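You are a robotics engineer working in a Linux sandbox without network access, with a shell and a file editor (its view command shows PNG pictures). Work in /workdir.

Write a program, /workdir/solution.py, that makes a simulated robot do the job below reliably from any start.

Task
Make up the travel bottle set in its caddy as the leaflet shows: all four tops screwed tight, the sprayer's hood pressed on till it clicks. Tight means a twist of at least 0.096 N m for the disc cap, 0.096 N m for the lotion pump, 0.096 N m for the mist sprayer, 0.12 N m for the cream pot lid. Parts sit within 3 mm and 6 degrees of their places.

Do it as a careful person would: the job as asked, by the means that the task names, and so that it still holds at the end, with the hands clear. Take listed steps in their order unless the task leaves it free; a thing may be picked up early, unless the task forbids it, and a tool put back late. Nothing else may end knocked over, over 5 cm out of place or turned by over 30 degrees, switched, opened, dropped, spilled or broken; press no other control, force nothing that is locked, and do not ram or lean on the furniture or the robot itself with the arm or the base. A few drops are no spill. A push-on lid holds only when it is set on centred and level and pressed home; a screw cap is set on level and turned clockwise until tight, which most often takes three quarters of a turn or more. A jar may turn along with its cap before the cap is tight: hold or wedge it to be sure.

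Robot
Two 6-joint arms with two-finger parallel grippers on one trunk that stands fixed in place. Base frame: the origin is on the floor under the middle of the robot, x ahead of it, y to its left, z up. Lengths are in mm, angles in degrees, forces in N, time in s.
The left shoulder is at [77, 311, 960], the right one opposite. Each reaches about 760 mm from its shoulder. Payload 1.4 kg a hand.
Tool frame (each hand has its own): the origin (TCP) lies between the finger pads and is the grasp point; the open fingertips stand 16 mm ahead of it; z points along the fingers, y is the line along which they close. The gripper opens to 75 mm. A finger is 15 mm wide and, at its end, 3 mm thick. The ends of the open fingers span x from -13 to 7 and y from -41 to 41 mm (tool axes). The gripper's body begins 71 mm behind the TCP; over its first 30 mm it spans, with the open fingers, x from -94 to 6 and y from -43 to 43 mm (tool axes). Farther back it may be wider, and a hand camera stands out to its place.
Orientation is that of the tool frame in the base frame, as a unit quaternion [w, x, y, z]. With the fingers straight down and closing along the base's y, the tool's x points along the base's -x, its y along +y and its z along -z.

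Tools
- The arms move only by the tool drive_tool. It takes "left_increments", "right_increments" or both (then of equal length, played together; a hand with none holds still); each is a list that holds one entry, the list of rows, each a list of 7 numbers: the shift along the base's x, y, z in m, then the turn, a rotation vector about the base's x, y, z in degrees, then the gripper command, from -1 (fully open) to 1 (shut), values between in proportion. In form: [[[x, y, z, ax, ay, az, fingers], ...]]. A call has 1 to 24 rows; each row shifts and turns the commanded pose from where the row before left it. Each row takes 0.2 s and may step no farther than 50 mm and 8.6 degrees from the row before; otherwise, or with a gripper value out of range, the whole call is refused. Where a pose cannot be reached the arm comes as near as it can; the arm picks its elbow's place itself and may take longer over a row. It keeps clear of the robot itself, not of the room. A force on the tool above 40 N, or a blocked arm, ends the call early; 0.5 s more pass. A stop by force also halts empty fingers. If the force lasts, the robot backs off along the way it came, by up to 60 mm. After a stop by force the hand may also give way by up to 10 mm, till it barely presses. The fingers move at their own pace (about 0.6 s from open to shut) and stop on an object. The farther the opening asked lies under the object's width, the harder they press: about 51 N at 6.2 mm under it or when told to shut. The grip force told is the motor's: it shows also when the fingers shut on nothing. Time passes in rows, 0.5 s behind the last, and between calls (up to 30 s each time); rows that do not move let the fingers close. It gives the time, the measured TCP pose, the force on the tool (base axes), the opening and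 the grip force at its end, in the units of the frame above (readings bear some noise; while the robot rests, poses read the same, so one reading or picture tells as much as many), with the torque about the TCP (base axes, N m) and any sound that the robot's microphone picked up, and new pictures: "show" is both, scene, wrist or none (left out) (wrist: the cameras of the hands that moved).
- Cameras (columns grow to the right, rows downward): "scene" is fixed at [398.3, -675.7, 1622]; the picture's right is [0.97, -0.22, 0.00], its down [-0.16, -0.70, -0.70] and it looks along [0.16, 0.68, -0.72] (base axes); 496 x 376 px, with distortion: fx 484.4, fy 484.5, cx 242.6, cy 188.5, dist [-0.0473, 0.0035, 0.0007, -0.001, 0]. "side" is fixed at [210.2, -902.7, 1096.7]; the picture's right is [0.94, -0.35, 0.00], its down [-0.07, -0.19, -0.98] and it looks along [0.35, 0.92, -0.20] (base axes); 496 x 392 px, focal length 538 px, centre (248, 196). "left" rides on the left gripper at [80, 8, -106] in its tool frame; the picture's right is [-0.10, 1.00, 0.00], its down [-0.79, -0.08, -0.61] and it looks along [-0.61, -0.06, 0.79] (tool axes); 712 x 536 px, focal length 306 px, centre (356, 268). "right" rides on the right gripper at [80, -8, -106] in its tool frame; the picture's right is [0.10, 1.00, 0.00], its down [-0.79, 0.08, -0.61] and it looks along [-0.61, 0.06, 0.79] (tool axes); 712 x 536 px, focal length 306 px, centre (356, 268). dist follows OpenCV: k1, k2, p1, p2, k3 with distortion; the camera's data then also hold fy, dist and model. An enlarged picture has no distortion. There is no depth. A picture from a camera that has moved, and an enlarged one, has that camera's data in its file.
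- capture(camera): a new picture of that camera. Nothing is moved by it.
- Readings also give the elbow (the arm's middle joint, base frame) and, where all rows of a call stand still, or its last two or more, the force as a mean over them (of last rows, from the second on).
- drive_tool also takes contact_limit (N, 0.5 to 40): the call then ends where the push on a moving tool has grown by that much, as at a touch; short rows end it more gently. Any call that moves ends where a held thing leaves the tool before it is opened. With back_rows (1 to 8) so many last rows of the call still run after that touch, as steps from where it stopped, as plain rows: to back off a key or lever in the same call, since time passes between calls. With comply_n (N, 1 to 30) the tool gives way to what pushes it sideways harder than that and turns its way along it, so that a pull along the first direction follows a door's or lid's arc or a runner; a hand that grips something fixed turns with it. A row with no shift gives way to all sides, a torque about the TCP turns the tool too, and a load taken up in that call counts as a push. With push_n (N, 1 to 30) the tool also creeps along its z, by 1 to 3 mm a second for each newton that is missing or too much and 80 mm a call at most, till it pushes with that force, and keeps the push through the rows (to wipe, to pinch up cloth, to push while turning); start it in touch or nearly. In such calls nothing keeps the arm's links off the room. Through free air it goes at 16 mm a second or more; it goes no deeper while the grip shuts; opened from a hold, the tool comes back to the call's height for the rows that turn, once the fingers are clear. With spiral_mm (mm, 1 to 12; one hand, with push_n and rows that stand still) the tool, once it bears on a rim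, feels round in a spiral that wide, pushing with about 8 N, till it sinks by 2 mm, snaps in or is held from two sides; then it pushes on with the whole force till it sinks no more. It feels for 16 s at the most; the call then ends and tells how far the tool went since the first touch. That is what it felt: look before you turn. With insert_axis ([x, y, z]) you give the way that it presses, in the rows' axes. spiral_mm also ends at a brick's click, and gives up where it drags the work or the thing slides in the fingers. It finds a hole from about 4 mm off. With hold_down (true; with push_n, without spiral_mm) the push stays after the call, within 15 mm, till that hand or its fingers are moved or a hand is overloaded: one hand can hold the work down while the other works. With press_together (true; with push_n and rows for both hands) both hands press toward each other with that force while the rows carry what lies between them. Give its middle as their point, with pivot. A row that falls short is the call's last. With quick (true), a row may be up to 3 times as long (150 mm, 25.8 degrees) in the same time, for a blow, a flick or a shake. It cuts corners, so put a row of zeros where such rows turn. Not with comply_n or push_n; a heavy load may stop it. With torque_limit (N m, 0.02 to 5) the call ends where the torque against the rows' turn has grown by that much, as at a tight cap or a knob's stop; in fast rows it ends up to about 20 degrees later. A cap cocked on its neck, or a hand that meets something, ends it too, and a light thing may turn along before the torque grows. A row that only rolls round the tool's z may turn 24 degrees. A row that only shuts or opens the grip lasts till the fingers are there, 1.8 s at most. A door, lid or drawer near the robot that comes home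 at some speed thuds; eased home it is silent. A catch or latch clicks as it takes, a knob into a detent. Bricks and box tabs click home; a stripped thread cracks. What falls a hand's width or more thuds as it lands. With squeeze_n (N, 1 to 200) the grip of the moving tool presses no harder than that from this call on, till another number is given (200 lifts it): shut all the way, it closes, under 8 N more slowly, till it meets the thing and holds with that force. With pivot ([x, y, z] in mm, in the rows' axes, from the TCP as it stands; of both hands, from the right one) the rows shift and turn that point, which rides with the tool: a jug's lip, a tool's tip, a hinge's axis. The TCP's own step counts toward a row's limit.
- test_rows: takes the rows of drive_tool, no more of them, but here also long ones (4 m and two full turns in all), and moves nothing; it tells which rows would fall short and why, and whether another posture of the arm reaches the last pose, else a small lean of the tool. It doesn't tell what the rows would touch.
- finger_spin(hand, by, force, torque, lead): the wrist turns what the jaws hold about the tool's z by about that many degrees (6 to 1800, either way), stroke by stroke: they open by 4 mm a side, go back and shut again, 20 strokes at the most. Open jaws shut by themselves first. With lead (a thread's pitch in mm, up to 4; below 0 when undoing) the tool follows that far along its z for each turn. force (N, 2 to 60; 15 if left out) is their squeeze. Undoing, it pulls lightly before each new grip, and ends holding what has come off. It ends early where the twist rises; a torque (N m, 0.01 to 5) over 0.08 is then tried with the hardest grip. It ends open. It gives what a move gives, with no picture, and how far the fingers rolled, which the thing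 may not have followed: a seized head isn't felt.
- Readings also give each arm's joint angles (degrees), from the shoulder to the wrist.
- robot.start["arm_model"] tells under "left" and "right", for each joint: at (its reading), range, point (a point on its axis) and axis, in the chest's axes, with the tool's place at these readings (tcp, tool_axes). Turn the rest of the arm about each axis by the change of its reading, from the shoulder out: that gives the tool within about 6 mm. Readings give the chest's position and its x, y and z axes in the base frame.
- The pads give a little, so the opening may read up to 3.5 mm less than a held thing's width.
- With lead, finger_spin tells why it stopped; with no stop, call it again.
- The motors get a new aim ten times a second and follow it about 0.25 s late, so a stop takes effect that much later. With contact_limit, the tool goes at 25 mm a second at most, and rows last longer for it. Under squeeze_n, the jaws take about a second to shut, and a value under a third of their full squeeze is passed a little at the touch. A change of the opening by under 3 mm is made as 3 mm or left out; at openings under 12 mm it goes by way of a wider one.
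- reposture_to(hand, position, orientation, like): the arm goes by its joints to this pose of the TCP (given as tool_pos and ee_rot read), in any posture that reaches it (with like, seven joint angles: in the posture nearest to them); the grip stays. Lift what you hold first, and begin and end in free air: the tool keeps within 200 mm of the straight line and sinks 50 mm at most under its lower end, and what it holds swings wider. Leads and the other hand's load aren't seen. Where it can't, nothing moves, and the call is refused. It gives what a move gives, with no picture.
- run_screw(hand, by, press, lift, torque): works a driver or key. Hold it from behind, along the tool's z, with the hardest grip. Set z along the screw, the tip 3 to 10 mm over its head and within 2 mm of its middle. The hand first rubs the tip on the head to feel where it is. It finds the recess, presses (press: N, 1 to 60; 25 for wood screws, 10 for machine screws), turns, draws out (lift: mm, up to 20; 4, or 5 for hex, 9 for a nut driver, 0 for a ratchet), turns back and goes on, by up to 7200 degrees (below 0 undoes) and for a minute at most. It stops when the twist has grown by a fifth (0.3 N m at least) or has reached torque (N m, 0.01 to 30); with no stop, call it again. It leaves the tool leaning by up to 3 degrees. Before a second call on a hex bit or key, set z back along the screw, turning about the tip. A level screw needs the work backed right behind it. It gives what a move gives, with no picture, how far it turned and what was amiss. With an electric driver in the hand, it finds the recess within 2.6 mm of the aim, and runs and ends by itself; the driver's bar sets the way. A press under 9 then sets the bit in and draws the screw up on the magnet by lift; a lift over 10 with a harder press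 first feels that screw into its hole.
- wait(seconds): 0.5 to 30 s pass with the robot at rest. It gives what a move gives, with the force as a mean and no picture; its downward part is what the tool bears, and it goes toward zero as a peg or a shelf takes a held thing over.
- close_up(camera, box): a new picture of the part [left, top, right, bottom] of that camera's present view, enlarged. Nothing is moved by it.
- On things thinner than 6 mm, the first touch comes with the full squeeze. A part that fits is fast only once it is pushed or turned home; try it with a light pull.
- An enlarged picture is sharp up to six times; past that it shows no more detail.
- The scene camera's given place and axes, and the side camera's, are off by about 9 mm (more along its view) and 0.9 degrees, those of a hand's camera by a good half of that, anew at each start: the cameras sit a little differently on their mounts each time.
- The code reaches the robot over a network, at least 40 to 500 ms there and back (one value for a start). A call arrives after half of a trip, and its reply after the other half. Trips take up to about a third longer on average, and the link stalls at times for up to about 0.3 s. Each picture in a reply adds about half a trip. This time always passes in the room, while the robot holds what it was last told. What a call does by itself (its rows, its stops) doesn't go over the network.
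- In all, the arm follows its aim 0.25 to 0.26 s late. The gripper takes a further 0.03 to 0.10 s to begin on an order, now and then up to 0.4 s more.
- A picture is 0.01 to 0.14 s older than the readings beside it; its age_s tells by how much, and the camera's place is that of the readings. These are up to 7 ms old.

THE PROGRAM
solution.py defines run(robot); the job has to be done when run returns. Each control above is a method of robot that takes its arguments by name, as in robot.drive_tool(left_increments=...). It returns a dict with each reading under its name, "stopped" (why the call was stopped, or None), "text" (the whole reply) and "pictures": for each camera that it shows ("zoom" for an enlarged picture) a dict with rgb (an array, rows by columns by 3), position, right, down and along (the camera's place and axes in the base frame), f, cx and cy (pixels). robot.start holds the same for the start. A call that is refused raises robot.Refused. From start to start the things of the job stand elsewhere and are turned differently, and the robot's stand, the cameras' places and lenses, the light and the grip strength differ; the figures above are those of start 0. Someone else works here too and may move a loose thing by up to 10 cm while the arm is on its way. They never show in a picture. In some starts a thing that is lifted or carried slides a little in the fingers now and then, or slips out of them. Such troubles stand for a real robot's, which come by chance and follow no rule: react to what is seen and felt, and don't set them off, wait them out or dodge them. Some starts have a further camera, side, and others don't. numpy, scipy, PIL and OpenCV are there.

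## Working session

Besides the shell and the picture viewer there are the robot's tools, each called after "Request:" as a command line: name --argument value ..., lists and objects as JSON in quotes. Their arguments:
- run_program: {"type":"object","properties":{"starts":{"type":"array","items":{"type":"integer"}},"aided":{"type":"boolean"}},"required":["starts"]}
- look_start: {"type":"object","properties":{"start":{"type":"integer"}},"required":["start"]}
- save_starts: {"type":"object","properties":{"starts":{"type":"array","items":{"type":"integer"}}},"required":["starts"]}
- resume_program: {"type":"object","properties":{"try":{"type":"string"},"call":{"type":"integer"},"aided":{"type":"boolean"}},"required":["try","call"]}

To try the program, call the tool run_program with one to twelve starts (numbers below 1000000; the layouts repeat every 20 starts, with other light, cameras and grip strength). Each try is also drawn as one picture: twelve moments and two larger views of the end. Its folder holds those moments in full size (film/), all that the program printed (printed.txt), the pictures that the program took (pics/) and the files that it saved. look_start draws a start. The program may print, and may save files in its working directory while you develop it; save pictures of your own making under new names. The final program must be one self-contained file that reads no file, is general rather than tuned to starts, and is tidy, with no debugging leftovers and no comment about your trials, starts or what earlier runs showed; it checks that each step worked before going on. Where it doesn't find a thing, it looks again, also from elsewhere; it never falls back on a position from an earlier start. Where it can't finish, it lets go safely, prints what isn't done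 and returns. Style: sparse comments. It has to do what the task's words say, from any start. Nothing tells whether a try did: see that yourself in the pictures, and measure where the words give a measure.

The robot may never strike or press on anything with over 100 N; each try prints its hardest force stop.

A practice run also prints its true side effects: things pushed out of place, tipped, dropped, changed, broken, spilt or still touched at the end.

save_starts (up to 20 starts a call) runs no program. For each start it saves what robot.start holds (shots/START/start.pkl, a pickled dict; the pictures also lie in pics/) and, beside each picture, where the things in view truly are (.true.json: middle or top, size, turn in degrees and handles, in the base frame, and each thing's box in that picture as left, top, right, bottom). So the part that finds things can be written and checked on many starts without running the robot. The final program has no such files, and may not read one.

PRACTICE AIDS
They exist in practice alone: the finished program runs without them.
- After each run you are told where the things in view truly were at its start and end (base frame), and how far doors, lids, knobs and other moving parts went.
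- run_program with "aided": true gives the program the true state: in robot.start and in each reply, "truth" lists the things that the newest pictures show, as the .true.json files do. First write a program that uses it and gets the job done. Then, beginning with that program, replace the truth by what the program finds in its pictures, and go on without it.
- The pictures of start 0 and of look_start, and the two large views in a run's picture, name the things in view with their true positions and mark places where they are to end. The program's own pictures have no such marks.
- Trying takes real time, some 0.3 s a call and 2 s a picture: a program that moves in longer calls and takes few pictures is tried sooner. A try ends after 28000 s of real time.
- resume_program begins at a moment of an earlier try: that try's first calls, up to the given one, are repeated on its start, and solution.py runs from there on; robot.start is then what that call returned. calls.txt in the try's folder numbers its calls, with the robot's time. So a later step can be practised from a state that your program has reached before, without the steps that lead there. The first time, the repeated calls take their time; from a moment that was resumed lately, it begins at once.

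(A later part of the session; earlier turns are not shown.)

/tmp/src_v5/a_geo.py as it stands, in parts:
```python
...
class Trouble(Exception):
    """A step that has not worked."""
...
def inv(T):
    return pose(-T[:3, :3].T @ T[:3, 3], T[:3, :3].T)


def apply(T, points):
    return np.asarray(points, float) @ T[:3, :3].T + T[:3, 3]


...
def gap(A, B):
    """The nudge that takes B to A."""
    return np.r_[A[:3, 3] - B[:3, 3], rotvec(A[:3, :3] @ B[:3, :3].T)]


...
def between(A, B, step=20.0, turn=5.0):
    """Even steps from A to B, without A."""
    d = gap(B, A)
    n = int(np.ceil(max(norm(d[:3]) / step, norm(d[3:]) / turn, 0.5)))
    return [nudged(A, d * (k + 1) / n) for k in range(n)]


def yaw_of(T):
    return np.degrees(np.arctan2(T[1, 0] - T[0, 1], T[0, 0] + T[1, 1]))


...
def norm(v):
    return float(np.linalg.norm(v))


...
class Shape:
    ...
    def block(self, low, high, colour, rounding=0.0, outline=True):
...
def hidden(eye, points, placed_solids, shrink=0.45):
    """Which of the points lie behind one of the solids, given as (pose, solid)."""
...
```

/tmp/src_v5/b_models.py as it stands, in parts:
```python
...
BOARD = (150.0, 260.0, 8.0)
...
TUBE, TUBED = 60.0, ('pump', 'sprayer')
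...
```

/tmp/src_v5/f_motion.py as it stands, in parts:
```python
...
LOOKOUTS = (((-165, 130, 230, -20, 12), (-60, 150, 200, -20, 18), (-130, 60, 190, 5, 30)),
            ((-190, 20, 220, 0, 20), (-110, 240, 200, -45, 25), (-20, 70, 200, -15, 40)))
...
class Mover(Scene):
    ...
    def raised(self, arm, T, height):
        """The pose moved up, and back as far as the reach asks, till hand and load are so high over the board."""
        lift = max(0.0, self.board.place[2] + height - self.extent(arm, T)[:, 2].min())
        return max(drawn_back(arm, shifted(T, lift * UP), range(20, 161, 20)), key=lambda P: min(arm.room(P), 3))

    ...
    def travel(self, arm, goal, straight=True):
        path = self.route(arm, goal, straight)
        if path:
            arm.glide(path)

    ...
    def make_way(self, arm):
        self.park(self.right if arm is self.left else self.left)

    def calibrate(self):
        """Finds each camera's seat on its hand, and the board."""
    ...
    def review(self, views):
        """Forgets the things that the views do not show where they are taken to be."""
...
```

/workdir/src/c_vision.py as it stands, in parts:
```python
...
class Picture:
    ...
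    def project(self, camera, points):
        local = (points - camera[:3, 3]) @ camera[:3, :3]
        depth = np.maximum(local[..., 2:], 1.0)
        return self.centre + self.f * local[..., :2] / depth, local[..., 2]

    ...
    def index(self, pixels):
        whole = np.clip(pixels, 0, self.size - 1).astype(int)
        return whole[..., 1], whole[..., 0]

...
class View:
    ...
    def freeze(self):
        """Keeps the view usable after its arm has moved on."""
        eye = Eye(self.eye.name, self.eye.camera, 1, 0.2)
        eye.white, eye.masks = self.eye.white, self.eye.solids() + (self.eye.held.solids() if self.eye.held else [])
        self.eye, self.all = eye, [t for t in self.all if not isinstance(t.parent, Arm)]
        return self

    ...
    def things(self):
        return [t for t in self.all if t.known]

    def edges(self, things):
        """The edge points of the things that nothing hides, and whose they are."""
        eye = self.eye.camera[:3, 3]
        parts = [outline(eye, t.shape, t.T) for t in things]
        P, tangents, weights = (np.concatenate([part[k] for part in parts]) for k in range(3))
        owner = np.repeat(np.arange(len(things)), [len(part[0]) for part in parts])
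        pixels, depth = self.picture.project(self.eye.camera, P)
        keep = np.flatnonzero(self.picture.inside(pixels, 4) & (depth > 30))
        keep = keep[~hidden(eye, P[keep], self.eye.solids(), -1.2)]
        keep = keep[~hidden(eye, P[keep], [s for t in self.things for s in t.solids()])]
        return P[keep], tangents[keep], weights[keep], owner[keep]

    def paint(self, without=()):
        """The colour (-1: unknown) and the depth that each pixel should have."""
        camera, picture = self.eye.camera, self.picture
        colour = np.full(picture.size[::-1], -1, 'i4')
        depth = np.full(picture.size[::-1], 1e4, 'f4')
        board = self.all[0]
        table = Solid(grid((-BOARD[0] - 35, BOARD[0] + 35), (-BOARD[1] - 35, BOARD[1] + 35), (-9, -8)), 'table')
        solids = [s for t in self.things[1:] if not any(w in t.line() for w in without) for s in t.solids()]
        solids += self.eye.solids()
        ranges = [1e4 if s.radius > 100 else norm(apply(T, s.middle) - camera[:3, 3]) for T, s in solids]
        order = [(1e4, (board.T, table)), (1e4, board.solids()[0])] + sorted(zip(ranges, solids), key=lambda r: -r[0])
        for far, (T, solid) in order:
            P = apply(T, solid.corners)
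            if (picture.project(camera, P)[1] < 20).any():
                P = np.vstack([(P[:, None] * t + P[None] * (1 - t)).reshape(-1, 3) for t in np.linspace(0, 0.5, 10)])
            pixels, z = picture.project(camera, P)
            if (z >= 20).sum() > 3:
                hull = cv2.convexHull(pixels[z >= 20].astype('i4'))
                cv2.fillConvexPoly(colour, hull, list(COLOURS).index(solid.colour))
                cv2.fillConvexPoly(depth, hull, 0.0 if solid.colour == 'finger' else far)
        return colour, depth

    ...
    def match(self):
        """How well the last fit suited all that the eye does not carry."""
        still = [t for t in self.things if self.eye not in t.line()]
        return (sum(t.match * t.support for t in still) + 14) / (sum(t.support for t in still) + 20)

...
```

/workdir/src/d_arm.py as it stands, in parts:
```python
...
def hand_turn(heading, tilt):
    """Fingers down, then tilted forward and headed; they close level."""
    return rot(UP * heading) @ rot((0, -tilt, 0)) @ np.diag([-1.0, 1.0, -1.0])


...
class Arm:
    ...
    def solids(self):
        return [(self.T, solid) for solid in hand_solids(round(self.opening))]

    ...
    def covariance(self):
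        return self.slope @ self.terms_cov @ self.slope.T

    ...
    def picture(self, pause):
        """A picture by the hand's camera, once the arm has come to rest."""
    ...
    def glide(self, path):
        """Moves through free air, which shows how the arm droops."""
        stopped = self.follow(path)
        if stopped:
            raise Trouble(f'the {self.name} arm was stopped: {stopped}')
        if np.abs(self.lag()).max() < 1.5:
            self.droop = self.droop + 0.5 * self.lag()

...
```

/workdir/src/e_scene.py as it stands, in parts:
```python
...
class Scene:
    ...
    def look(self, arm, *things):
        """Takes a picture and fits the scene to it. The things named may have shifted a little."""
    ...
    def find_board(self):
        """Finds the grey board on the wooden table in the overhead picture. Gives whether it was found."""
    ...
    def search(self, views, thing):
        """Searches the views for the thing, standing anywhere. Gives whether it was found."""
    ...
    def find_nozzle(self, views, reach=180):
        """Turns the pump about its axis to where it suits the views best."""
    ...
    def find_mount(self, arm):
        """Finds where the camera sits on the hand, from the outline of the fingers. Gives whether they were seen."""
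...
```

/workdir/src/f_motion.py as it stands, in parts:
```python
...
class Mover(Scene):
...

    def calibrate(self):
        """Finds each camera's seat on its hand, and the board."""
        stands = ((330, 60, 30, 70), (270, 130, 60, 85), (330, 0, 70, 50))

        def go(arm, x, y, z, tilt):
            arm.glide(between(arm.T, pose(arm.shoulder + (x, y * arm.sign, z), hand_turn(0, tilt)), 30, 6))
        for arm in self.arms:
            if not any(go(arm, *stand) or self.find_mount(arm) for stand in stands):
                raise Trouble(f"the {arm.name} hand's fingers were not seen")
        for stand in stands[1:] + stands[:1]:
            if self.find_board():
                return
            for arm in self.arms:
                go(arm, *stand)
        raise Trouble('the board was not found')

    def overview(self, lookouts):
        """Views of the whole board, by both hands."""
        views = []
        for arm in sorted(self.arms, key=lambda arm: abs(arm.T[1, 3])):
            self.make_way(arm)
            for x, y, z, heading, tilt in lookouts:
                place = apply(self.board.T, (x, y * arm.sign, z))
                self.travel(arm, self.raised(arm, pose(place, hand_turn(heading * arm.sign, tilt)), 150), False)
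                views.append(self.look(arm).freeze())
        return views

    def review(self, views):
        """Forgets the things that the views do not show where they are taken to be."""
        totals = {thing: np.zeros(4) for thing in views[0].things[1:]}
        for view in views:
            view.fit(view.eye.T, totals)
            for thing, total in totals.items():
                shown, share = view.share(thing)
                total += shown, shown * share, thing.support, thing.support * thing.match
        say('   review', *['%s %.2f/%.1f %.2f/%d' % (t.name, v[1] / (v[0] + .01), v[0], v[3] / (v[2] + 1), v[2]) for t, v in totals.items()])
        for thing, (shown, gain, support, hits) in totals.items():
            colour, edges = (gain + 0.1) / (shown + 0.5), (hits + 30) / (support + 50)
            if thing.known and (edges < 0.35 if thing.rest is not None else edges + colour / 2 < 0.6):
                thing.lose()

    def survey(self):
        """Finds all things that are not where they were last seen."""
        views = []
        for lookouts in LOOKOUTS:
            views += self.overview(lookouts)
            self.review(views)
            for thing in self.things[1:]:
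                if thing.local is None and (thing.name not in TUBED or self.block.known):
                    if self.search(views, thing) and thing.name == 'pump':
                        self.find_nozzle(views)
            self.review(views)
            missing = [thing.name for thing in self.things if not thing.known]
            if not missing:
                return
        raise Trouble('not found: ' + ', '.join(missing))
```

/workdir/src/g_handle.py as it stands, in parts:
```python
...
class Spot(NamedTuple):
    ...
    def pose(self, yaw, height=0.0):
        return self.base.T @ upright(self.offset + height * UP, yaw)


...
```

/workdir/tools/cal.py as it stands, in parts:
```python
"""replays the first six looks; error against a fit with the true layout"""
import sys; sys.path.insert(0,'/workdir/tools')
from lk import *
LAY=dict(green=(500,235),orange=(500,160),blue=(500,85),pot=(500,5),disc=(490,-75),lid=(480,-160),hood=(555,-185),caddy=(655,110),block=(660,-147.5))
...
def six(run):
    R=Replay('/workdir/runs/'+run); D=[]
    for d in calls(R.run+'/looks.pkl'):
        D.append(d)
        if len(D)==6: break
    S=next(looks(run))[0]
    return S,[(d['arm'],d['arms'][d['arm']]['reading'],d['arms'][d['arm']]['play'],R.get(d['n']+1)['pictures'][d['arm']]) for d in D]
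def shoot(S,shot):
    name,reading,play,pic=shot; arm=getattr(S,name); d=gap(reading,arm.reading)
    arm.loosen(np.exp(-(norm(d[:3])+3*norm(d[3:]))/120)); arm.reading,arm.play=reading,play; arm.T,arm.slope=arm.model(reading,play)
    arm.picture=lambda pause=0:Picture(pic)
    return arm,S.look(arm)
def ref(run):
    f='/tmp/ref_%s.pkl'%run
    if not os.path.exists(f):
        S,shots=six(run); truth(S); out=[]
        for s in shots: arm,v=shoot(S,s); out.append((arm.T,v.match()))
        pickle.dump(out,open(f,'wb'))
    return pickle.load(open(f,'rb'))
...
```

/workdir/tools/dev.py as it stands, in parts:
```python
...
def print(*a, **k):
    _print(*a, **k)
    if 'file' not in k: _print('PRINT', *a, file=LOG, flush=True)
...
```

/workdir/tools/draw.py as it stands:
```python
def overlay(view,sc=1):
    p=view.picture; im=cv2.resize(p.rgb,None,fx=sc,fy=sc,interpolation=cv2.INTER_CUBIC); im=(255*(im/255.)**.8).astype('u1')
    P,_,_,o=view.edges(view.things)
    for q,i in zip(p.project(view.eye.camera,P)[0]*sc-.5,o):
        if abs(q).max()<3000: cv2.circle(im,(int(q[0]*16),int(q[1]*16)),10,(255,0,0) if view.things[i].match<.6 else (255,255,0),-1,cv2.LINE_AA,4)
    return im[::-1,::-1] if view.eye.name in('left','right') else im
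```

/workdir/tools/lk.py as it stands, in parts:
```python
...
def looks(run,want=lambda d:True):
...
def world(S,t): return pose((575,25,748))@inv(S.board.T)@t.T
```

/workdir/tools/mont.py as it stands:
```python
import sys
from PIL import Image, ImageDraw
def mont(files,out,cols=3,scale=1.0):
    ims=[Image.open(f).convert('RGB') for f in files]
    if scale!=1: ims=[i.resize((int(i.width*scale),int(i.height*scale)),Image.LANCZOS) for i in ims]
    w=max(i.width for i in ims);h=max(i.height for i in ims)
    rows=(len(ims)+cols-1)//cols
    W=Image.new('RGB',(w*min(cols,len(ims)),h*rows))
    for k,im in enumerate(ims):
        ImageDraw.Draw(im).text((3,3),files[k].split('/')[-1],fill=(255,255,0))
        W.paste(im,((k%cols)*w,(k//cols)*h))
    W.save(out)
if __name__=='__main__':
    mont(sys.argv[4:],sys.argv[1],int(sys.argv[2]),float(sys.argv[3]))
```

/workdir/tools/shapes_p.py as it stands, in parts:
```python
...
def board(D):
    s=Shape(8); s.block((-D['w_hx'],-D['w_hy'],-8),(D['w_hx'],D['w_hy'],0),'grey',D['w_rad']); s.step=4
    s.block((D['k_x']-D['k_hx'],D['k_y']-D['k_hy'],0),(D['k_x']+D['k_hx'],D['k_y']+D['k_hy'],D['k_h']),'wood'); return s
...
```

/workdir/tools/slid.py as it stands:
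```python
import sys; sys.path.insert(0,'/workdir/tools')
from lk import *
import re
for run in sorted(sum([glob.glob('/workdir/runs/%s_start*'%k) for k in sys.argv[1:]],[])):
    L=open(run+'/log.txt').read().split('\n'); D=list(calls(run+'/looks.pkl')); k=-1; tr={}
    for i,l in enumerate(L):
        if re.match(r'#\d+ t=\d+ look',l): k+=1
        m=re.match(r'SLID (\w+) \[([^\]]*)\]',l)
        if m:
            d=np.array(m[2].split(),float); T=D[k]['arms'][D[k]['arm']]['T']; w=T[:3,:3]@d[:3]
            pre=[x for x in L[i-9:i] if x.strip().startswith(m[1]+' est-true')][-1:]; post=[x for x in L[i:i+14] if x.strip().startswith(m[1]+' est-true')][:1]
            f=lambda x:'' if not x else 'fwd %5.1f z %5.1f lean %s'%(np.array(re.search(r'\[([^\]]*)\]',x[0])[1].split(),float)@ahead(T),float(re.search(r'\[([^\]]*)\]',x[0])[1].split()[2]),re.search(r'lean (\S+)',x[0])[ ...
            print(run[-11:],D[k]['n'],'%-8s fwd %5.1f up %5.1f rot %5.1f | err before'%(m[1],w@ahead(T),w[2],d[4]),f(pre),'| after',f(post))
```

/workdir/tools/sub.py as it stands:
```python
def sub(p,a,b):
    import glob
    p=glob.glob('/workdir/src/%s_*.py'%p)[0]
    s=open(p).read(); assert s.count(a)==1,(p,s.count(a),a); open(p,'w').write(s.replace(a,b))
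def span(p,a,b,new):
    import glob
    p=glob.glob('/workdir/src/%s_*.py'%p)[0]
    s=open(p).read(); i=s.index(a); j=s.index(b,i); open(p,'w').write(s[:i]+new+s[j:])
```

```bash
cd /workdir && cp -r src /tmp/src_v6 && cat > /tmp/e1.py <<'E'
import sys; sys.path.insert(0,'/workdir/tools')
from sub import *
sub('c','''        keep = keep[~hidden(eye, P[keep], [s for t in self.things for s in t.solids()])]
        return P[keep]''','''        keep = keep[~hidden(eye, P[keep], [s for t in self.things for s in t.solids()])]
        if len(self.things) < len(self.all) and things[0] is self.all[0]:
            keep = keep[(owner[keep] > 0) | self.bare(P[keep])]
        return P[keep]''')
sub('c','''    def paint(self, without=()):''','''    def bare(self, points):
        """Whether the board shows just inside these points of its edge; things not yet found may hide it."""
        T, bare = self.all[0].T, True
        for margin in (8, 14):
            inner = np.clip(apply(inv(T), points), np.r_[margin - np.array(BOARD[:2]), 0], np.r_[np.array(BOARD[:2]) - margin, 0])
            tones = self.picture.tones[self.picture.index(self.picture.project(self.eye.camera, apply(T, inner))[0])]
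            bare &= np.abs(tones[:, :2] - self.picture.white[:2]).sum(1) < 0.3
        return bare

    def paint(self, without=()):''')
E
python /tmp/e1.py; (python tools/cal.py runs/023_start{0,14,15,16,17} > /tmp/c1.txt 2>&1 & python tools/cal.py runs/023_start{18,19,2,3,6} > /tmp/c2.txt 2>&1; wait); cat /tmp/c1.txt /tmp/c2.txt
```

```text
023_start0 | r  6.7(3.1) 0.93/0.81 | r  4.9(1.7) 0.92/0.83 | r  2.8(1.9) 0.92/0.83 | l  1.2(2.0) 0.97/0.87 | l  0.4(1.2) 0.96/0.88 | l  1.0(1.7) 0.91/0.86
023_start14 | l  1.0(2.0) 0.97/0.86 | l  0.3(1.2) 0.96/0.88 | l  0.4(1.8) 0.90/0.87 | r  0.6(2.3) 0.97/0.88 | r  0.7(1.5) 0.92/0.91 | r  0.8(1.9) 0.92/0.93
023_start15 | r 13.9(4.0) 0.92/0.87 | r 14.4(2.7) 0.90/0.89 | r  9.0(2.4) 0.64/0.90 | l  0.5(2.0) 0.97/0.81 | l  0.4(1.3) 0.95/0.84 | l  1.6(1.9) 0.92/0.83
023_start16 | l  0.7(2.3) 0.97/0.92 | l  0.3(1.1) 0.96/0.92 | l  1.6(1.7) 0.91/0.93 | r  0.7(2.8) 0.93/0.78 | r  1.1(1.9) 0.92/0.81 | r  1.8(2.0) 0.90/0.82
023_start17 | l  0.6(2.1) 0.97/0.84 | l  0.7(1.2) 0.96/0.84 | l  1.1(1.7) 0.92/0.81 | r  2.9(2.7) 0.93/0.87 | r  1.1(1.7) 0.94/0.89 | r  1.5(1.9) 0.92/0.91
023_start18 | r 26.8(6.9) 0.88/0.85 | r 18.6(3.4) 0.81/0.85 | r 20.4(3.9) 0.44/0.90 | l  0.5(1.8) 0.97/0.89 | l  0.5(1.1) 0.96/0.90 | l  1.2(1.6) 0.92/0.89
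023_start19 | r  3.7(2.7) 0.85/0.86 | r  4.3(1.7) 0.92/0.89 | r  2.6(2.1) 0.90/0.89 | l  0.4(1.9) 0.97/0.89 | l  0.6(1.1) 0.96/0.91 | l  1.0(1.6) 0.92/0.88
023_start2 | l  1.0(2.1) 0.97/0.91 | l  0.3(1.1) 0.96/0.91 | l  0.9(1.7) 0.92/0.93 | r  3.9(2.9) 0.92/0.86 | r  2.0(2.2) 0.93/0.87 | r  1.3(2.1) 0.91/0.88
023_start3 | l  0.7(1.9) 0.97/0.83 | l  0.2(1.1) 0.96/0.86 | l  0.4(1.7) 0.92/0.84 | r  1.8(3.0) 0.96/0.87 | r  1.0(1.8) 0.93/0.90 | r  1.7(2.0) 0.93/0.90
023_start6 | l  1.2(2.2) 0.97/0.91 | l  0.5(1.2) 0.96/0.90 | l  1.3(1.8) 0.92/0.88 | r  1.2(2.9) 0.89/0.84 | r  2.1(2.0) 0.87/0.83 | r  0.9(2.2) 0.92/0.86
```

```bash
cd /workdir && ls runs/023_start18/ov | head -8 && python tools/mont.py /tmp/m.png 3 0.7 $(ls runs/023_start18/ov/*.jpg | head -6)
```

```text
015.jpg
017.jpg
019.jpg
022.jpg
024.jpg
030.jpg
033.jpg
035.jpg
```

View /tmp/m.png

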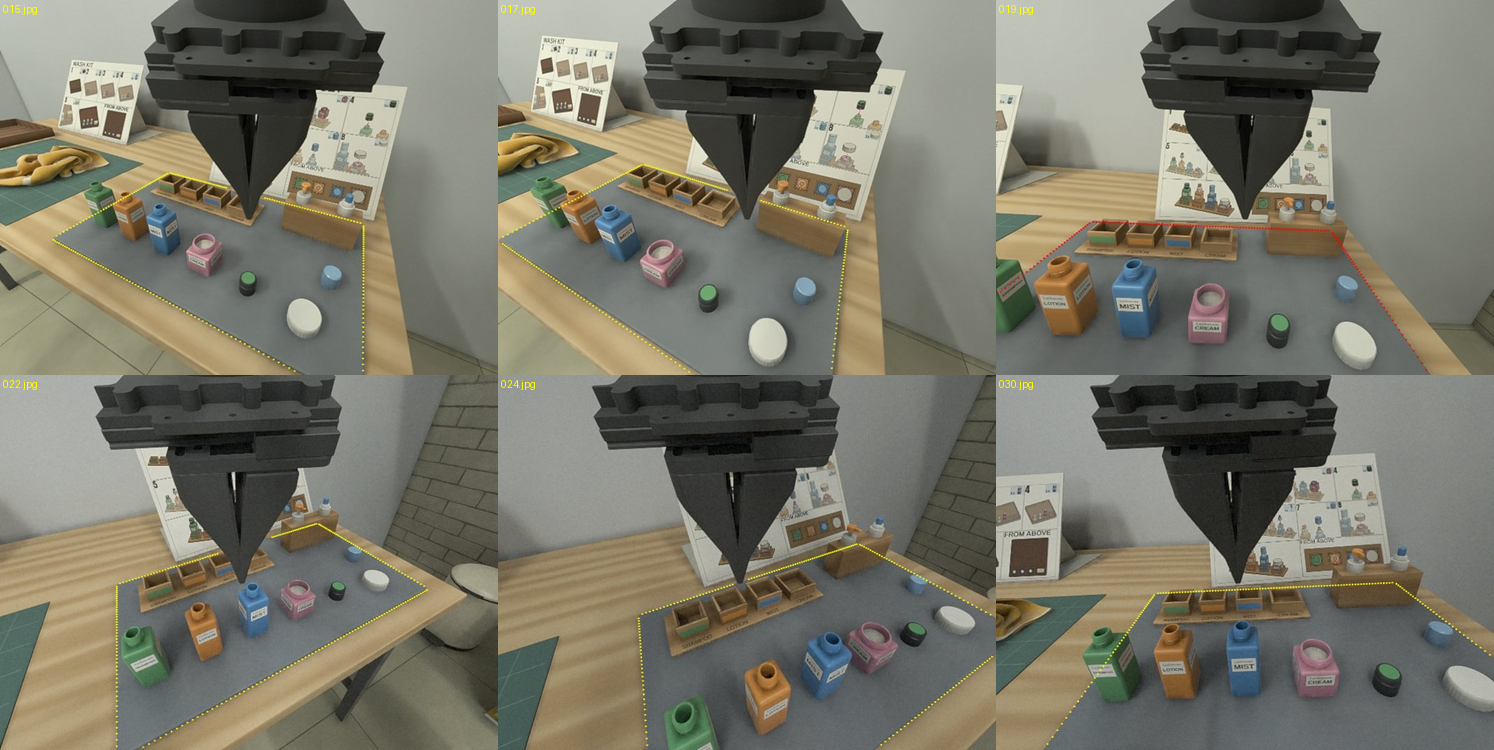

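```bash
cd /workdir && cat > /tmp/e2.py <<'E'
import sys; sys.path.insert(0,'/workdir/tools')
from sub import *
span('f','''    def calibrate(self):''','''    def review(self, views):''','''    def calibrate(self):
        """Finds each camera's seat on its hand, the board, and what one hand sees on it."""
        stands = ((330, 60, 30, 70), (270, 130, 60, 85), (330, 0, 70, 50))

        def go(arm, x, y, z, tilt):
            arm.glide(between(arm.T, pose(arm.shoulder + (x, y * arm.sign, z), hand_turn(0, tilt)), 30, 6))
        for arm in self.arms:
            if not any(go(arm, *stand) or self.find_mount(arm) for stand in stands):
                raise Trouble(f"the {arm.name} hand's fingers were not seen")
        for stand in stands[1:] + stands[:1]:
            if self.find_board():
                return self.find_missing(self.overview(self.left, LOOKOUTS[0][::-1]))
            for arm in self.arms:
                go(arm, *stand)
        raise Trouble('the board was not found')

    def overview(self, arm, lookouts):
        """Views of the whole board by one hand."""
        self.make_way(arm)
        views = []
        for x, y, z, heading, tilt in lookouts:
            place = apply(self.board.T, (x, y * arm.sign, z))
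            self.travel(arm, self.raised(arm, pose(place, hand_turn(heading * arm.sign, tilt)), 150), False)
            views.append(self.look(arm).freeze())
        return views

'''.replace('[::-1]',''))
span('f','''    def survey(self):''','''            missing = [thing.name''','''    def find_missing(self, views):
        for thing in self.things[1:]:
            if thing.local is None and (thing.name not in TUBED or self.block.known):
                if self.search(views, thing) and thing.name == 'pump':
                    self.find_nozzle(views)
        self.review(views)

    def survey(self):
        """Finds all things that are not where they were last seen."""
        views = []
        for lookouts in LOOKOUTS:
            for arm in sorted(self.arms, key=lambda arm: abs(arm.T[1, 3])):
                views += self.overview(arm, lookouts)
            self.review(views)
            self.find_missing(views)
''')
E
python /tmp/e2.py; cat > tools/cal2.py <<'E'
"""new order: left board-only, search, left again, right; errors against the fit with the true layout"""
import sys; sys.path.insert(0,'/workdir/tools')
from cal import *
LAY2=dict(LAY,pump=(660,-110),sprayer=(660,-185))
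def errs(S): return ' '.join('%s %s'%(k[:3],'%.1f'%norm(world(S,S.named[k])[:2,3]-p) if S.named[k].known else 'LOST') for k,p in LAY2.items())
for run in sys.argv[1:]:
    run=os.path.basename(run); r=ref(run); S,shots=six(run); s=run[-11:]; Z=list(zip(shots,r))
    L=[z for z in Z if z[0][0]=='left']; R=[z for z in Z if z[0][0]=='right']
    def go(Z):
        global s; V=[]
        for shot,(T,m) in Z:
            arm,v=shoot(S,shot); d=gap(arm.T,T); sd=np.sqrt(np.diag(arm.covariance())[:3].sum()); V.append(v.freeze())
            s+=' | %s %4.1f(%.1f) %.2f'%(arm.name[0],norm(d[:3]),sd,v.match())
        return V
    S.find_missing(go(L)); e1=errs(S); V=go(L)+go(R); S.review(V); S.find_missing(V)
    print(s+'\n     ',e1+'\n     ',errs(S),'nozzle %.0f'%yaw_of(world(S,S.named['pump'])),flush=True)
E
(python tools/cal2.py runs/023_start{0,14,15,16,17} > /tmp/c1.txt 2>&1 & python tools/cal2.py runs/023_start{18,19,2,3,6} > /tmp/c2.txt 2>&1; wait); cat /tmp/c1.txt /tmp/c2.txt
```

```text
023_start0 | l  1.2(2.0) 0.97 | l  0.4(1.2) 0.96 | l  1.0(1.7) 0.91 | l  0.6(0.5) 0.87 | l  0.2(0.5) 0.88 | l  0.3(0.5) 0.85 | r  0.4(0.7) 0.84 | r  0.7(0.5) 0.84 | r  0.1(0.5) 0.83
      gre 0.0 ora 0.3 blu 0.3 pot 0.2 dis 0.2 lid 0.4 hoo 0.3 cad 1.9 blo 0.3 pum 2.5 spr 2.2
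      gre 0.1 ora 0.1 blu 0.2 pot 0.2 dis 0.4 lid 0.3 hoo 0.3 cad 2.3 blo 0.4 pum 2.0 spr 2.0 nozzle -2
023_start14 | l  1.0(2.0) 0.97 | l  0.3(1.2) 0.96 | l  0.4(1.8) 0.90 | l  0.4(0.5) 0.85 | l  0.2(0.4) 0.88 | l  0.1(0.5) 0.87 | r  0.6(0.6) 0.88 | r  0.5(0.5) 0.91 | r  0.4(0.5) 0.93
      gre 0.1 ora 0.2 blu 0.2 pot 0.1 dis 0.3 lid 0.2 hoo 0.2 cad 0.5 blo 0.4 pum 3.1 spr 2.6
      gre 0.7 ora 0.9 blu 0.8 pot 0.6 dis 0.5 lid 0.6 hoo 0.7 cad 0.5 blo 0.5 pum 1.8 spr 1.7 nozzle 0
023_start15 | l  0.5(2.0) 0.97 | l  0.5(1.3) 0.95 | l  1.6(1.9) 0.92 | l  0.4(0.6) 0.83 | l  0.1(0.5) 0.80 | l  0.2(0.5) 0.81 | r  0.6(0.6) 0.90 | r  0.7(0.5) 0.88 | r  0.4(0.5) 0.91
      gre 0.3 ora 0.4 blu 0.6 pot 0.6 dis 0.7 lid 0.6 hoo 0.6 cad 2.3 blo 0.7 pum 2.6 spr 2.8
      gre 0.7 ora 0.9 blu 0.9 pot 0.6 dis 0.6 lid 0.6 hoo 0.5 cad 0.7 blo 0.4 pum 2.2 spr 2.1 nozzle -1
023_start16 | l  0.7(2.3) 0.97 | l  0.3(1.1) 0.96 | l  1.6(1.7) 0.91 | l  0.4(0.5) 0.90 | l  0.3(0.4) 0.92 | l  0.2(0.5) 0.93 | r  0.6(0.7) 0.82 | r  0.5(0.5) 0.83 | r  0.2(0.5) 0.82
      gre 0.4 ora 0.4 blu 0.5 pot 0.5 dis 0.5 lid 0.4 hoo 0.4 cad 0.3 blo 0.5 pum 2.7 spr 2.1
      gre 0.3 ora 0.3 blu 0.5 pot 0.3 dis 0.4 lid 0.4 hoo 0.3 cad 2.1 blo 0.4 pum 2.4 spr 2.3 nozzle -2
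023_start17 | l  0.6(2.1) 0.97 | l  0.7(1.2) 0.96 | l  1.1(1.7) 0.92 | l  0.7(0.6) 0.83 | l  0.2(0.5) 0.81 | l  0.3(0.5) 0.80 | r  0.6(0.6) 0.89 | r  0.6(0.5) 0.88 | r  0.5(0.5) 0.91
      gre 0.0 ora 0.3 blu 0.5 pot 0.3 dis 0.5 lid 0.4 hoo 0.4 cad 3.9 blo 0.6 pum 2.9 spr 2.8
      gre 0.6 ora 0.7 blu 0.7 pot 0.5 dis 0.5 lid 0.5 hoo 0.3 cad 0.7 blo 0.4 pum 1.9 spr 1.8 nozzle -1
023_start18 | l  0.5(1.8) 0.97 | l  0.5(1.1) 0.96 | l  1.2(1.6) 0.92 | l  0.3(0.5) 0.89 | l  0.2(0.4) 0.90 | l  0.1(0.5) 0.90 | r  0.3(0.7) 0.85 | r  0.5(0.5) 0.85 | r  0.3(0.5) 0.90
      gre 0.1 ora 0.2 blu 0.3 pot 0.3 dis 0.4 lid 0.3 hoo 0.4 cad 1.4 blo 0.4 pum 2.8 spr 2.4
      gre 0.4 ora 0.6 blu 0.7 pot 0.4 dis 0.5 lid 0.5 hoo 0.5 cad 1.9 blo 0.4 pum 2.4 spr 1.8 nozzle -0
023_start19 | l  0.4(1.9) 0.97 | l  0.5(1.1) 0.96 | l  1.0(1.6) 0.92 | l  0.3(0.6) 0.89 | l  0.3(0.4) 0.90 | l  0.3(0.5) 0.89 | r  0.3(0.6) 0.87 | r  0.7(0.5) 0.90 | r  0.2(0.5) 0.90
      gre 0.2 ora 0.3 blu 0.3 pot 0.5 dis 0.6 lid 0.4 hoo 0.4 cad 0.7 blo 0.5 pum 2.6 spr 2.2
      gre 0.3 ora 0.6 blu 0.5 pot 0.4 dis 0.4 lid 0.5 hoo 0.4 cad 0.4 blo 0.3 pum 1.8 spr 1.9 nozzle -1
023_start2 | l  1.0(2.1) 0.97 | l  0.3(1.1) 0.96 | l  0.9(1.7) 0.92 | l  0.4(0.6) 0.90 | l  0.3(0.4) 0.92 | l  0.2(0.5) 0.93 | r  0.3(0.7) 0.87 | r  0.6(0.5) 0.87 | r  0.3(0.5) 0.89
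      gre 0.2 ora 0.2 blu 0.2 pot 0.3 dis 0.2 lid 0.1 hoo 0.2 cad 0.0 blo 0.3 pum 2.3 spr 1.9
      gre 0.5 ora 0.7 blu 0.8 pot 0.5 dis 0.5 lid 0.5 hoo 0.3 cad 0.4 blo 0.4 pum 1.8 spr 2.2 nozzle -1
023_start3 | l  0.7(1.9) 0.97 | l  0.2(1.1) 0.96 | l  0.4(1.7) 0.92 | l  0.5(0.5) 0.85 | l  0.3(0.4) 0.82 | l  0.2(0.5) 0.82 | r  0.6(0.6) 0.89 | r  0.4(0.5) 0.89 | r  0.4(0.5) 0.90
      gre 0.1 ora 0.2 blu 0.2 pot 0.1 dis 0.2 lid 0.3 hoo 0.5 cad 2.5 blo 0.2 pum 2.4 spr 3.3
      gre 0.5 ora 0.7 blu 0.7 pot 0.5 dis 0.5 lid 0.6 hoo 0.5 cad 0.4 blo 0.3 pum 1.9 spr 1.8 nozzle -2
023_start6 | l  1.2(2.2) 0.97 | l  0.5(1.2) 0.96 | l  1.3(1.8) 0.92 | l  0.4(0.6) 0.91 | l  0.1(0.4) 0.90 | l  0.2(0.5) 0.88 | r  0.8(0.7) 0.88 | r  0.9(0.5) 0.84 | r  0.6(0.5) 0.87
      gre 0.3 ora 0.4 blu 0.4 pot 0.2 dis 0.2 lid 0.4 hoo 0.3 cad 0.2 blo 0.2 pum 2.4 spr 2.2
      gre 0.6 ora 0.9 blu 0.9 pot 0.6 dis 0.6 lid 0.6 hoo 0.4 cad 1.1 blo 0.5 pum 1.9 spr 2.3 nozzle 0
```

```bash
cd /workdir && python tools/slid.py 021 022 023; grep -h -E "poor look|TROUBLE" runs/02[123]_start*/log.txt | sed 's/poor look.*/poor look/' | sort | uniq -c | sort -rn
```

```text
/021_start0 618 sprayer  fwd  -0.7 up   1.4 rot  -1.9 | err before fwd   0.4 z  -0.6 lean 0.7/0 | after fwd   0.8 z  -0.7 lean 0.5/1
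/021_start0 660 sprayer  fwd  -0.3 up   0.5 rot  -5.0 | err before fwd   0.5 z  -0.7 lean 0.4/2 | after fwd   2.1 z  -0.9 lean 0.3/3
/021_start0 708 sprayer  fwd  -1.9 up   0.6 rot  -2.4 | err before fwd   1.4 z  -0.4 lean 0.2/1 | after fwd   0.1 z  -0.8 lean 0.1/0
/021_start0 747 sprayer  fwd   0.4 up   1.3 rot  -5.4 | err before fwd   1.3 z  -0.9 lean 0.3/1 | after fwd   3.9 z  -1.0 lean 0.1/4
/021_start0 765 sprayer  fwd  -1.2 up  -0.1 rot   2.7 | err before fwd   4.5 z  -0.6 lean 0.2/5 | after fwd   1.8 z  -0.1 lean 0.2/2
/021_start0 811 sprayer  fwd  -1.9 up  -5.5 rot  -3.2 | err before fwd   0.1 z   4.8 lean 0.2/4 | after fwd  -0.1 z  -1.6 lean 0.3/1
/021_start0 850 sprayer  fwd   0.4 up   3.1 rot  -1.8 | err before fwd  -0.8 z  -3.4 lean 0.2/2 | after fwd   0.6 z   0.3 lean 0.9/1
/021_start5 585 sprayer  fwd  -0.1 up   1.0 rot  -2.3 | err before fwd  -1.5 z  -0.3 lean 0.1/2 | after fwd   0.9 z  -0.3 lean 0.1/0
/021_start6 70 orange   fwd   0.5 up  -5.0 rot  -6.3 | err before fwd  -0.7 z   4.8 lean 0.4/7 | after fwd  -0.9 z  -0.6 lean 0.2/1
/021_start8 95 orange   fwd  -1.1 up  -3.0 rot   0.5 | err before fwd  -0.0 z   2.9 lean 0.3/0 | after fwd  -0.5 z   0.3 lean 0.3/0
/021_start8 133 blue     fwd   1.5 up  -4.5 rot  -8.2 | err before fwd  -1.3 z   4.4 lean 0.2/7 | after fwd   0.4 z  -0.5 lean 0.8/1
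/021_start8 539 sprayer  fwd  -1.5 up   1.4 rot  -1.4 | err before fwd   1.3 z  -0.8 lean 0.2/0 | after fwd  -2.6 z  -0.1 lean 1.0/1
/022_start1 846 hood     fwd   8.2 up  -0.5 rot   2.9 | err before fwd  -5.3 z  -0.4 lean 0.6/2 | after fwd  -0.0 z  -1.0 lean 0.6/2
022_start10 759 hood     fwd   1.7 up   0.5 rot   2.4 | err before fwd   0.4 z  -1.1 lean 0.5/1 | after fwd   0.9 z  -1.3 lean 0.9/2
022_start12 91 orange   fwd   0.6 up  -2.7 rot  -5.1 | err before fwd   0.9 z   3.2 lean 0.2/4 | after fwd  -0.2 z  -0.2 lean 0.6/2
022_start12 862 hood     fwd   1.7 up  -0.5 rot   3.2 | err before fwd   0.1 z   0.2 lean 0.4/0 | after fwd   1.7 z  -1.0 lean 1.0/5
022_start12 893 hood     fwd   1.8 up  -1.0 rot   2.2 | err before fwd   0.2 z   0.2 lean 0.5/0 | after fwd   1.1 z  -0.8 lean 0.2/2
022_start13 785 hood     fwd   3.3 up  -0.9 rot   3.7 | err before fwd  -0.4 z   0.3 lean 0.5/0 | after fwd   0.9 z  -0.6 lean 0.3/4
/022_start4 753 hood     fwd   4.6 up   1.2 rot   1.6 | err before fwd  -1.3 z  -2.6 lean 0.4/1 | after fwd   2.1 z  -1.1 lean 0.3/2
/022_start8 849 hood     fwd   2.4 up   0.3 rot   1.6 | err before fwd  -0.6 z  -0.6 lean 0.5/1 | after fwd   2.0 z   0.3 lean 0.4/1
/022_start9 62 green    fwd   0.4 up  -3.4 rot  -2.9 | err before fwd  -0.3 z   3.5 lean 0.3/2 | after fwd  -0.3 z   0.3 lean 0.5/1
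/022_start9 101 orange   fwd   0.6 up  -1.9 rot  -4.4 | err before fwd   0.1 z   1.9 lean 0.4/3 | after fwd  -0.4 z  -0.1 lean 0.1/1
/022_start9 129 orange   fwd  -0.6 up  -2.8 rot   0.3 | err before fwd   0.1 z   3.1 lean 0.3/0 | after fwd  -0.7 z  -0.1 lean 0.1/0
/022_start9 964 hood     fwd   2.0 up  -0.8 rot   3.6 | err before fwd   1.0 z  -0.7 lean 0.4/0 | after fwd   2.1 z  -1.2 lean 0.9/3
/023_start0 77 orange   fwd  -0.1 up  -2.1 rot  -3.5 | err before fwd  -0.1 z   2.3 lean 0.5/4 | after fwd  -1.1 z   0.3 lean 0.4/2
/023_start0 79 orange   fwd   0.7 up  -1.8 rot  -1.8 | err before fwd  -1.1 z   0.3 lean 0.4/2 | after fwd   0.1 z   0.2 lean 0.1/0
/023_start0 188 disc     fwd   2.3 up  -0.8 rot   1.8 | err before fwd   0.2 z  -0.0 lean 0.5/0 | after fwd   1.4 z  -0.4 lean 0.1/2
023_start14 366 pump     fwd   0.6 up   2.8 rot  -1.8 | err before fwd   1.3 z  -4.2 lean 0.5/0 | after fwd   2.3 z  -1.6 lean 0.1/1
023_start14 787 hood     fwd   6.6 up  -1.5 rot   2.2 | err before fwd  -0.5 z  -0.4 lean 0.3/0 | after fwd   1.9 z  -1.2 lean 0.4/2
023_start15 820 hood     fwd   0.5 up  -0.3 rot   2.8 | err before fwd   0.3 z  -0.6 lean 0.4/0 | after fwd   0.0 z  -0.4 lean 1.0/3
023_start16 818 hood     fwd   0.5 up  -0.0 rot   2.6 | err before fwd   1.1 z  -1.0 lean 0.3/0 | after fwd   1.6 z  -0.3 lean 0.8/2
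023_start16 853 hood     fwd   1.2 up   0.2 rot   2.9 | err before fwd   1.2 z  -0.6 lean 0.4/0 | after fwd   1.6 z  -1.2 lean 0.1/3
023_start17 818 hood     fwd   1.6 up   0.1 rot   4.6 | err before fwd   0.8 z  -1.1 lean 0.4/0 | after fwd   2.1 z  -0.8 lean 0.7/5
023_start18 374 pump     fwd  -0.2 up  -2.5 rot  -2.4 | err before fwd   1.9 z  -0.3 lean 0.6/2 | after fwd   2.6 z  -1.2 lean 0.3/0
023_start18 836 sprayer  fwd   3.7 up  -0.7 rot   9.0 | err before fwd  -1.2 z  -0.8 lean 3.4/7 | after fwd  -2.7 z  -1.4 lean 1.8/2
/023_start2 845 hood     fwd   5.6 up   3.3 rot  -0.2 | err before fwd  -1.5 z  -3.9 lean 0.6/0 | after fwd   1.4 z  -0.7 lean 0.3/1
/023_start3 838 hood     fwd  -2.5 up   0.3 rot   0.7 | err before fwd   2.4 z  -0.7 lean 0.5/1 | after fwd   0.6 z  -0.2 lean 0.2/1
/023_start6 74 orange   fwd   1.9 up  -3.4 rot  -6.7 | err before fwd  -1.0 z   3.4 lean 0.5/5 | after fwd   1.0 z   0.1 lean 0.2/1
/023_start6 113 blue     fwd   0.2 up  -5.3 rot  -6.7 | err before fwd  -0.4 z   4.7 lean 0.3/7 | after fwd  -0.2 z  -0.7 lean 1.5/1
/023_start6 179 disc     fwd   3.0 up   0.2 rot   1.9 | err before fwd  -2.7 z   0.1 lean 0.5/1 | after fwd   1.2 z  -0.9 lean 0.2/2
/023_start6 801 hood     fwd   7.3 up  -0.6 rot   2.5 | err before fwd  -1.9 z  -1.6 lean 0.8/2 | after fwd   1.4 z  -1.1 lean 0.5/2
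/023_start6 824 hood     fwd   3.7 up  -0.4 rot  -1.2 | err before fwd   2.6 z  -1.7 lean 0.2/5 | after fwd   6.8 z  -2.1 lean 0.3/3
/023_start6 848 hood     fwd   7.2 up  -1.6 rot  -2.3 | err before fwd   5.7 z  -2.3 lean 0.1/8 | after fwd  12.6 z  -4.4 lean 0.2/6
     33       poor look
      4 TROUBLE ['sprayer'] the blue is not where it was
      4 TROUBLE ['hood'] the hood is not where it was
      2 TROUBLE ['sprayer'] the right arm was stopped on its way down
      2 TROUBLE ['lid'] the lid is not where it was
      2 TROUBLE ['hood'] the hood does not click
      1 TROUBLE sprayer no clear way for the left arm
      1 TROUBLE pump no clear way for the left arm
      1 TROUBLE pot the left arm was stopped: stopped in row 4 (left hand): the held thing left the tool; the commanded pose is now the measured one
      1 TROUBLE pot the fingers did not close on the pot
      1 TROUBLE disc the left arm was stopped: stopped in row 3 (left hand): the force on the tool passed its limit at 40 N (the readings are from after the stop); the commanded pose is now the measured one
      1 TROUBLE disc the disc is not where it was
      1 TROUBLE ['lid'] the fingers did not close on the lid
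      1 TROUBLE ['hood'] the left arm was stopped on its way down
```

```bash
cd /workdir && grep -n -A60 "PLAN hood" runs/023_start6/log.txt | cut -c1-220 | head -130
```

```text
451:PLAN hood left (np.int64(-48), 50) sprayer [ 0.   0.  18.4]
452-#790 t=1338 look left innov [ 0.01  1.17  0.79 -0.01 -0.04  0.01] all 0.89 board:1.00/52 hood:0.87/102[ 0.5  0.1 -0.   0.  -0.  -0. ] 1.0s
453-      hood est-true [-0.3  0.1 -0.2] lean 0.0/0 yaw -2/180.0 [748.0, 773.0]
454-#792 t=1341 look left innov [-0.3   0.69  0.38 -0.03 -0.07 -0.08] all 0.82 board:1.00/11 hood:0.65/103[ 0.4 -1.3 -0.   0.  -0.  -0. ] 1.5s
455-      hood est-true [ 0.2 -1.2 -0.2] lean 0.0/0 yaw -2/180.0 [748.0, 773.0]
456-      closed hood 25.2 [ 1.24 -0.99  4.8  -0.36 -0.24  0.32]
457-      closed hood 25.8 [-1.05 -0.   -1.57  0.06  0.2  -0.16]
458-#802 t=1358 look left innov [-0.58  0.41 -0.55  0.    0.06  0.01] all 0.85 board:0.86/21 hood:0.53/75[-0.6  0.4 -0.8  0.   0.1  0. ] 1.0s
459-      hood est-true [-1.5  1.2 -1.6] lean 0.8/2 yaw -2/-179.0 [756.0, 783.0]
460-      hold hood None match 0.53 -> 0.78 [-2.39 -0.18  2.87  0.48  4.52 -0.63]
461-      hold hood 0 match 0.53 -> 0.88 [-4.26 -0.63  5.92  0.82  2.53 -0.97]
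462-SLID hood [-4.26 -0.63  5.92  0.82  2.53 -0.97]
463-#805 t=1366 look left innov [-0.13 -0.18 -0.25 -0.    0.04 -0.03] all 0.88 board:1.00/28 caddy:0.87/235[-0.3  0.7 -0.  -0.  -0.  -0.2] blue:0.95/80[-0.4  0.8  0.   0.  -0.  -2.5] hood:0.93/71[-0.1 -0.1 -0.1 -0.1  0.2
464-      caddy est-true [-0.5  0.5 -0.1] lean 0.1/0 yaw -1/-91.0 [748.0, 782.0]
465-      blue est-true [-0.   0.6  0.3] lean 0.1/0 yaw -3/-94.0 [754.0, 843.0]
466-      hood est-true [ 2.8  0.7 -1.1] lean 0.5/2 yaw 64/-113.0 [875.0, 902.0]
467-      sprayer est-true [-0.1  0.5 -0.2] lean 0.1/0 yaw 6/-69.0 [771.0, 868.0]
468-#808 t=1370 look left innov [ 0.17 -0.01 -0.07 -0.07 -0.02  0.03] all 0.91 board:1.00/25 caddy:0.90/197[-0.2  0.1  0.   0.  -0.   0. ] blue:0.99/80[-0.2 -0.   0.   0.  -0.  -0.1] hood:0.92/72[ 0.2 -0.  -0.1 -0.1 -0. 
469-      caddy est-true [-0.7  0.6 -0.1] lean 0.1/0 yaw -1/-91.0 [748.0, 782.0]
470-      blue est-true [-0.3  0.5  0.3] lean 0.1/0 yaw -3/-94.0 [754.0, 843.0]
471-      hood est-true [ 2.5  0.7 -1.4] lean 0.3/3 yaw 62/-115.0 [874.0, 901.0]
472-      sprayer est-true [-0.3  0.5 -0.2] lean 0.1/0 yaw 6/-69.0 [771.0, 868.0]
473-      sink 19.2 aim 16.9 [ 0.24  0.31  0.   -0.02 -0.    0.01] 0
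474-      sink 17.3 aim 12.9 [ 0.4  -0.02  0.   -0.11 -0.02  0.04] 0
475-      sink 10.3 aim 17.3 [-5.25  1.81  0.    0.59  1.84 -0.33] 2
476-      sink 10.1 aim 6.3 [ 0.87  0.22  0.    0.12 -0.02  0.09] 0
477-      sink 4.0 aim 2.3 [ 0.45 -1.21  0.   -0.28  0.11 -0.39] 0
478-      sink 4.0 aim -1.7 [ 2.13 -1.22  0.   -0.56 -0.64  0.07] 0
479-      sink 3.6 aim 4.0 [-0.31 -0.11  0.   -0.05  0.25 -0.1 ] 2
480-      sink 2.5 aim 3.6 [-0.58 -0.58  0.    0.08  0.33 -0.15] 3.5
481-      sink 1.8 aim 2.5 [-1.8  -0.88  0.   -0.15  0.64 -0.32] 5.0
482-   landed hood 4.6 0
483-#825 t=1393 look left innov [ 0.19 -0.02  0.56  0.02 -0.01 -0.03] all 0.89 board:0.96/26 caddy:0.90/168[ 0.  -0.4 -0.   0.  -0.   0. ] blue:1.00/77[-0.4  0.3 -0.  -0.  -0.   2.5] hood:0.64/72[ 0.2  0.   0.6 -0.   0.1
484-      caddy est-true [-0.6  0.2 -0.1] lean 0.1/0 yaw -1/-91.0 [748.0, 782.0]
485-      blue est-true [ 0.3 -0.1  0.3] lean 0.0/0 yaw -1/-91.0 [754.0, 843.0]
486-      hood est-true [ 2.6  0.4 -1.7] lean 0.2/5 yaw 66/-111.0 [880.0, 908.0]
487-      sprayer est-true [ 0.3 -0.1 -0.2] lean 0.0/0 yaw 9/-66.0 [771.0, 868.0]
488-      hold hood None match 0.64 -> 0.88 [-1.97  0.18  3.19  0.04 -1.18 -0.04]
489-SLID hood [-1.97  0.18  3.19  0.04 -1.18 -0.04]
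490-#828 t=1396 look left innov [-0.22 -0.15 -0.75 -0.04  0.07 -0.02] all 0.90 board:0.97/33 caddy:0.90/243[ 0.4  0.3  0.   0.  -0.  -0. ] blue:0.96/82[ 0.4  0.3  0.   0.   0.  -0.2] hood:0.82/72[-0.2 -0.2 -0.7 -0.   0.1
491-      caddy est-true [-0.3  0.5 -0.1] lean 0.1/0 yaw -1/-91.0 [748.0, 782.0]
492-      blue est-true [0.7 0.2 0.3] lean 0.0/0 yaw -1/-91.0 [754.0, 843.0]
493-      hood est-true [ 6.4  2.2 -2.1] lean 0.3/3 yaw 65/-113.0 [879.0, 907.0]
494-      sprayer est-true [ 0.6  0.2 -0.1] lean 0.0/0 yaw 8/-66.0 [771.0, 868.0]
495-#831 t=1400 look left innov [ 0.21 -0.06  0.22 -0.02 -0.03  0.01] all 0.92 board:1.00/30 caddy:0.90/257[-0.3 -0.2 -0.  -0.  -0.  -0. ] blue:0.96/84[-0.3 -0.1 -0.   0.   0.   0.1] hood:0.82/72[ 0.2 -0.1  0.2 -0.  -0. 
496-      caddy est-true [-0.6  0.3 -0.1] lean 0.1/0 yaw -1/-91.0 [748.0, 782.0]
497-      blue est-true [0.4 0.1 0.3] lean 0.1/0 yaw -1/-91.0 [754.0, 843.0]
498-      hood est-true [ 6.7  2.4 -2.5] lean 0.2/4 yaw 64/-113.0 [875.0, 903.0]
499-      sprayer est-true [ 0.3  0.  -0.2] lean 0.1/0 yaw 9/-66.0 [771.0, 868.0]
500-      sink 15.6 aim 17.0 [ 0.13 -0.25  0.   -0.11  0.   -0.13] 0
501-      sink 13.6 aim 13.0 [ 1.15 -0.9   0.   -0.31 -0.3  -0.13] 0
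502-      sink 9.2 aim 9.0 [ 0.55 -0.35  0.   -0.22 -0.27 -0.07] 0
503-      sink 8.0 aim 5.0 [ 0.81 -0.7   0.   -0.36 -0.31 -0.02] 0
504-      sink 3.5 aim 1.0 [ 0.16 -0.46  0.   -0.31 -0.3  -0.11] 0
505-      sink 2.8 aim -3.0 [ 1.68 -1.25  0.   -0.47 -0.58  0.03] 0
506-      sink 2.1 aim 2.8 [ 0.53 -0.95  0.   -0.04 -0.09 -0.23] 2
507-      sink 1.4 aim 2.1 [ 0.37 -0.95  0.   -0.15 -0.01 -0.04] 3.5
508-      sink 0.6 aim 1.4 [-0.93 -0.84  0.   -0.21  0.39 -0.15] 5.0
509-   landed hood 3.3 0
510-#849 t=1424 look left innov [-0.   -0.1   0.38 -0.02  0.02  0.01] all 0.90 board:0.97/32 caddy:0.90/202[ 0.1 -0.1 -0.  -0.  -0.  -0. ] blue:0.96/81[ 0.4 -0.4  0.  -0.   0.   0.2] hood:0.60/72[ 0.  -0.   0.1 -0.   0. 
511-      caddy est-true [-0.5  0.3 -0.1] lean 0.1/0 yaw -1/-91.0 [748.0, 782.0]
```

```bash
cd /workdir && cat tools/crop.py; python - <<'E'
import sys; sys.path.insert(0,'tools')
from lk import *
ims=[]
for run,ns in (('023_start6',(791,801,807,830)),('023_start14',(787,)),('023_start17',(818,)),('022_start1',(846,)),('023_start2',(845,))):
    for S,arm,named,truth,d,reset in looks(run,lambda d:d['n'] in ns):
        v=S.look(arm,*named); h=S.named['hood']
        c=v.picture.project(arm.camera,apply(h.T,h.shape.middle)[None])[0][0].astype(int)
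        o=overlay(v,5)[::-1,::-1]; raw=cv2.resize(v.picture.rgb,None,fx=5,fy=5,interpolation=cv2.INTER_CUBIC); raw=(255*(raw/255.)**.7).astype('u1')
        sl=np.s_[(c[1]-45)*5:(c[1]+45)*5,(c[0]-38)*5:(c[0]+38)*5]
        ims.append(np.hstack([raw[sl][::-1,::-1],o[sl][::-1,::-1]]))
cv2.imwrite('/tmp/m.png',np.vstack([np.hstack(ims[i:i+2]) for i in range(0,8,2)])[:,:,::-1])
E
```

```text
import sys,cv2,numpy as np,glob
sys.path.insert(0,'/workdir/tools')
from rep import Replay
run=sys.argv[1]; x0,y0,x1,y1,k=map(int,sys.argv[2].split(',')); R=Replay('/workdir/runs/'+run); cols=[]
for n in map(int,sys.argv[3:]):
    raw=list(R.get(n)['pictures'].values())[0]['rgb'][:,:,::-1]; ov=cv2.imread('/workdir/runs/%s/ov/%03d.jpg'%(run,n))
    raw=((raw/255.)**.7*255).astype('u1')
    c=np.vstack([cv2.resize(i[y0:y1,x0:x1],None,fx=k,fy=k,interpolation=cv2.INTER_CUBIC) for i in (raw,ov)]); cv2.putText(c,str(n),(4,14),0,.5,(0,255,255)); cols.append(c)
cv2.imwrite('/tmp/m.png',np.hstack(cols))
```

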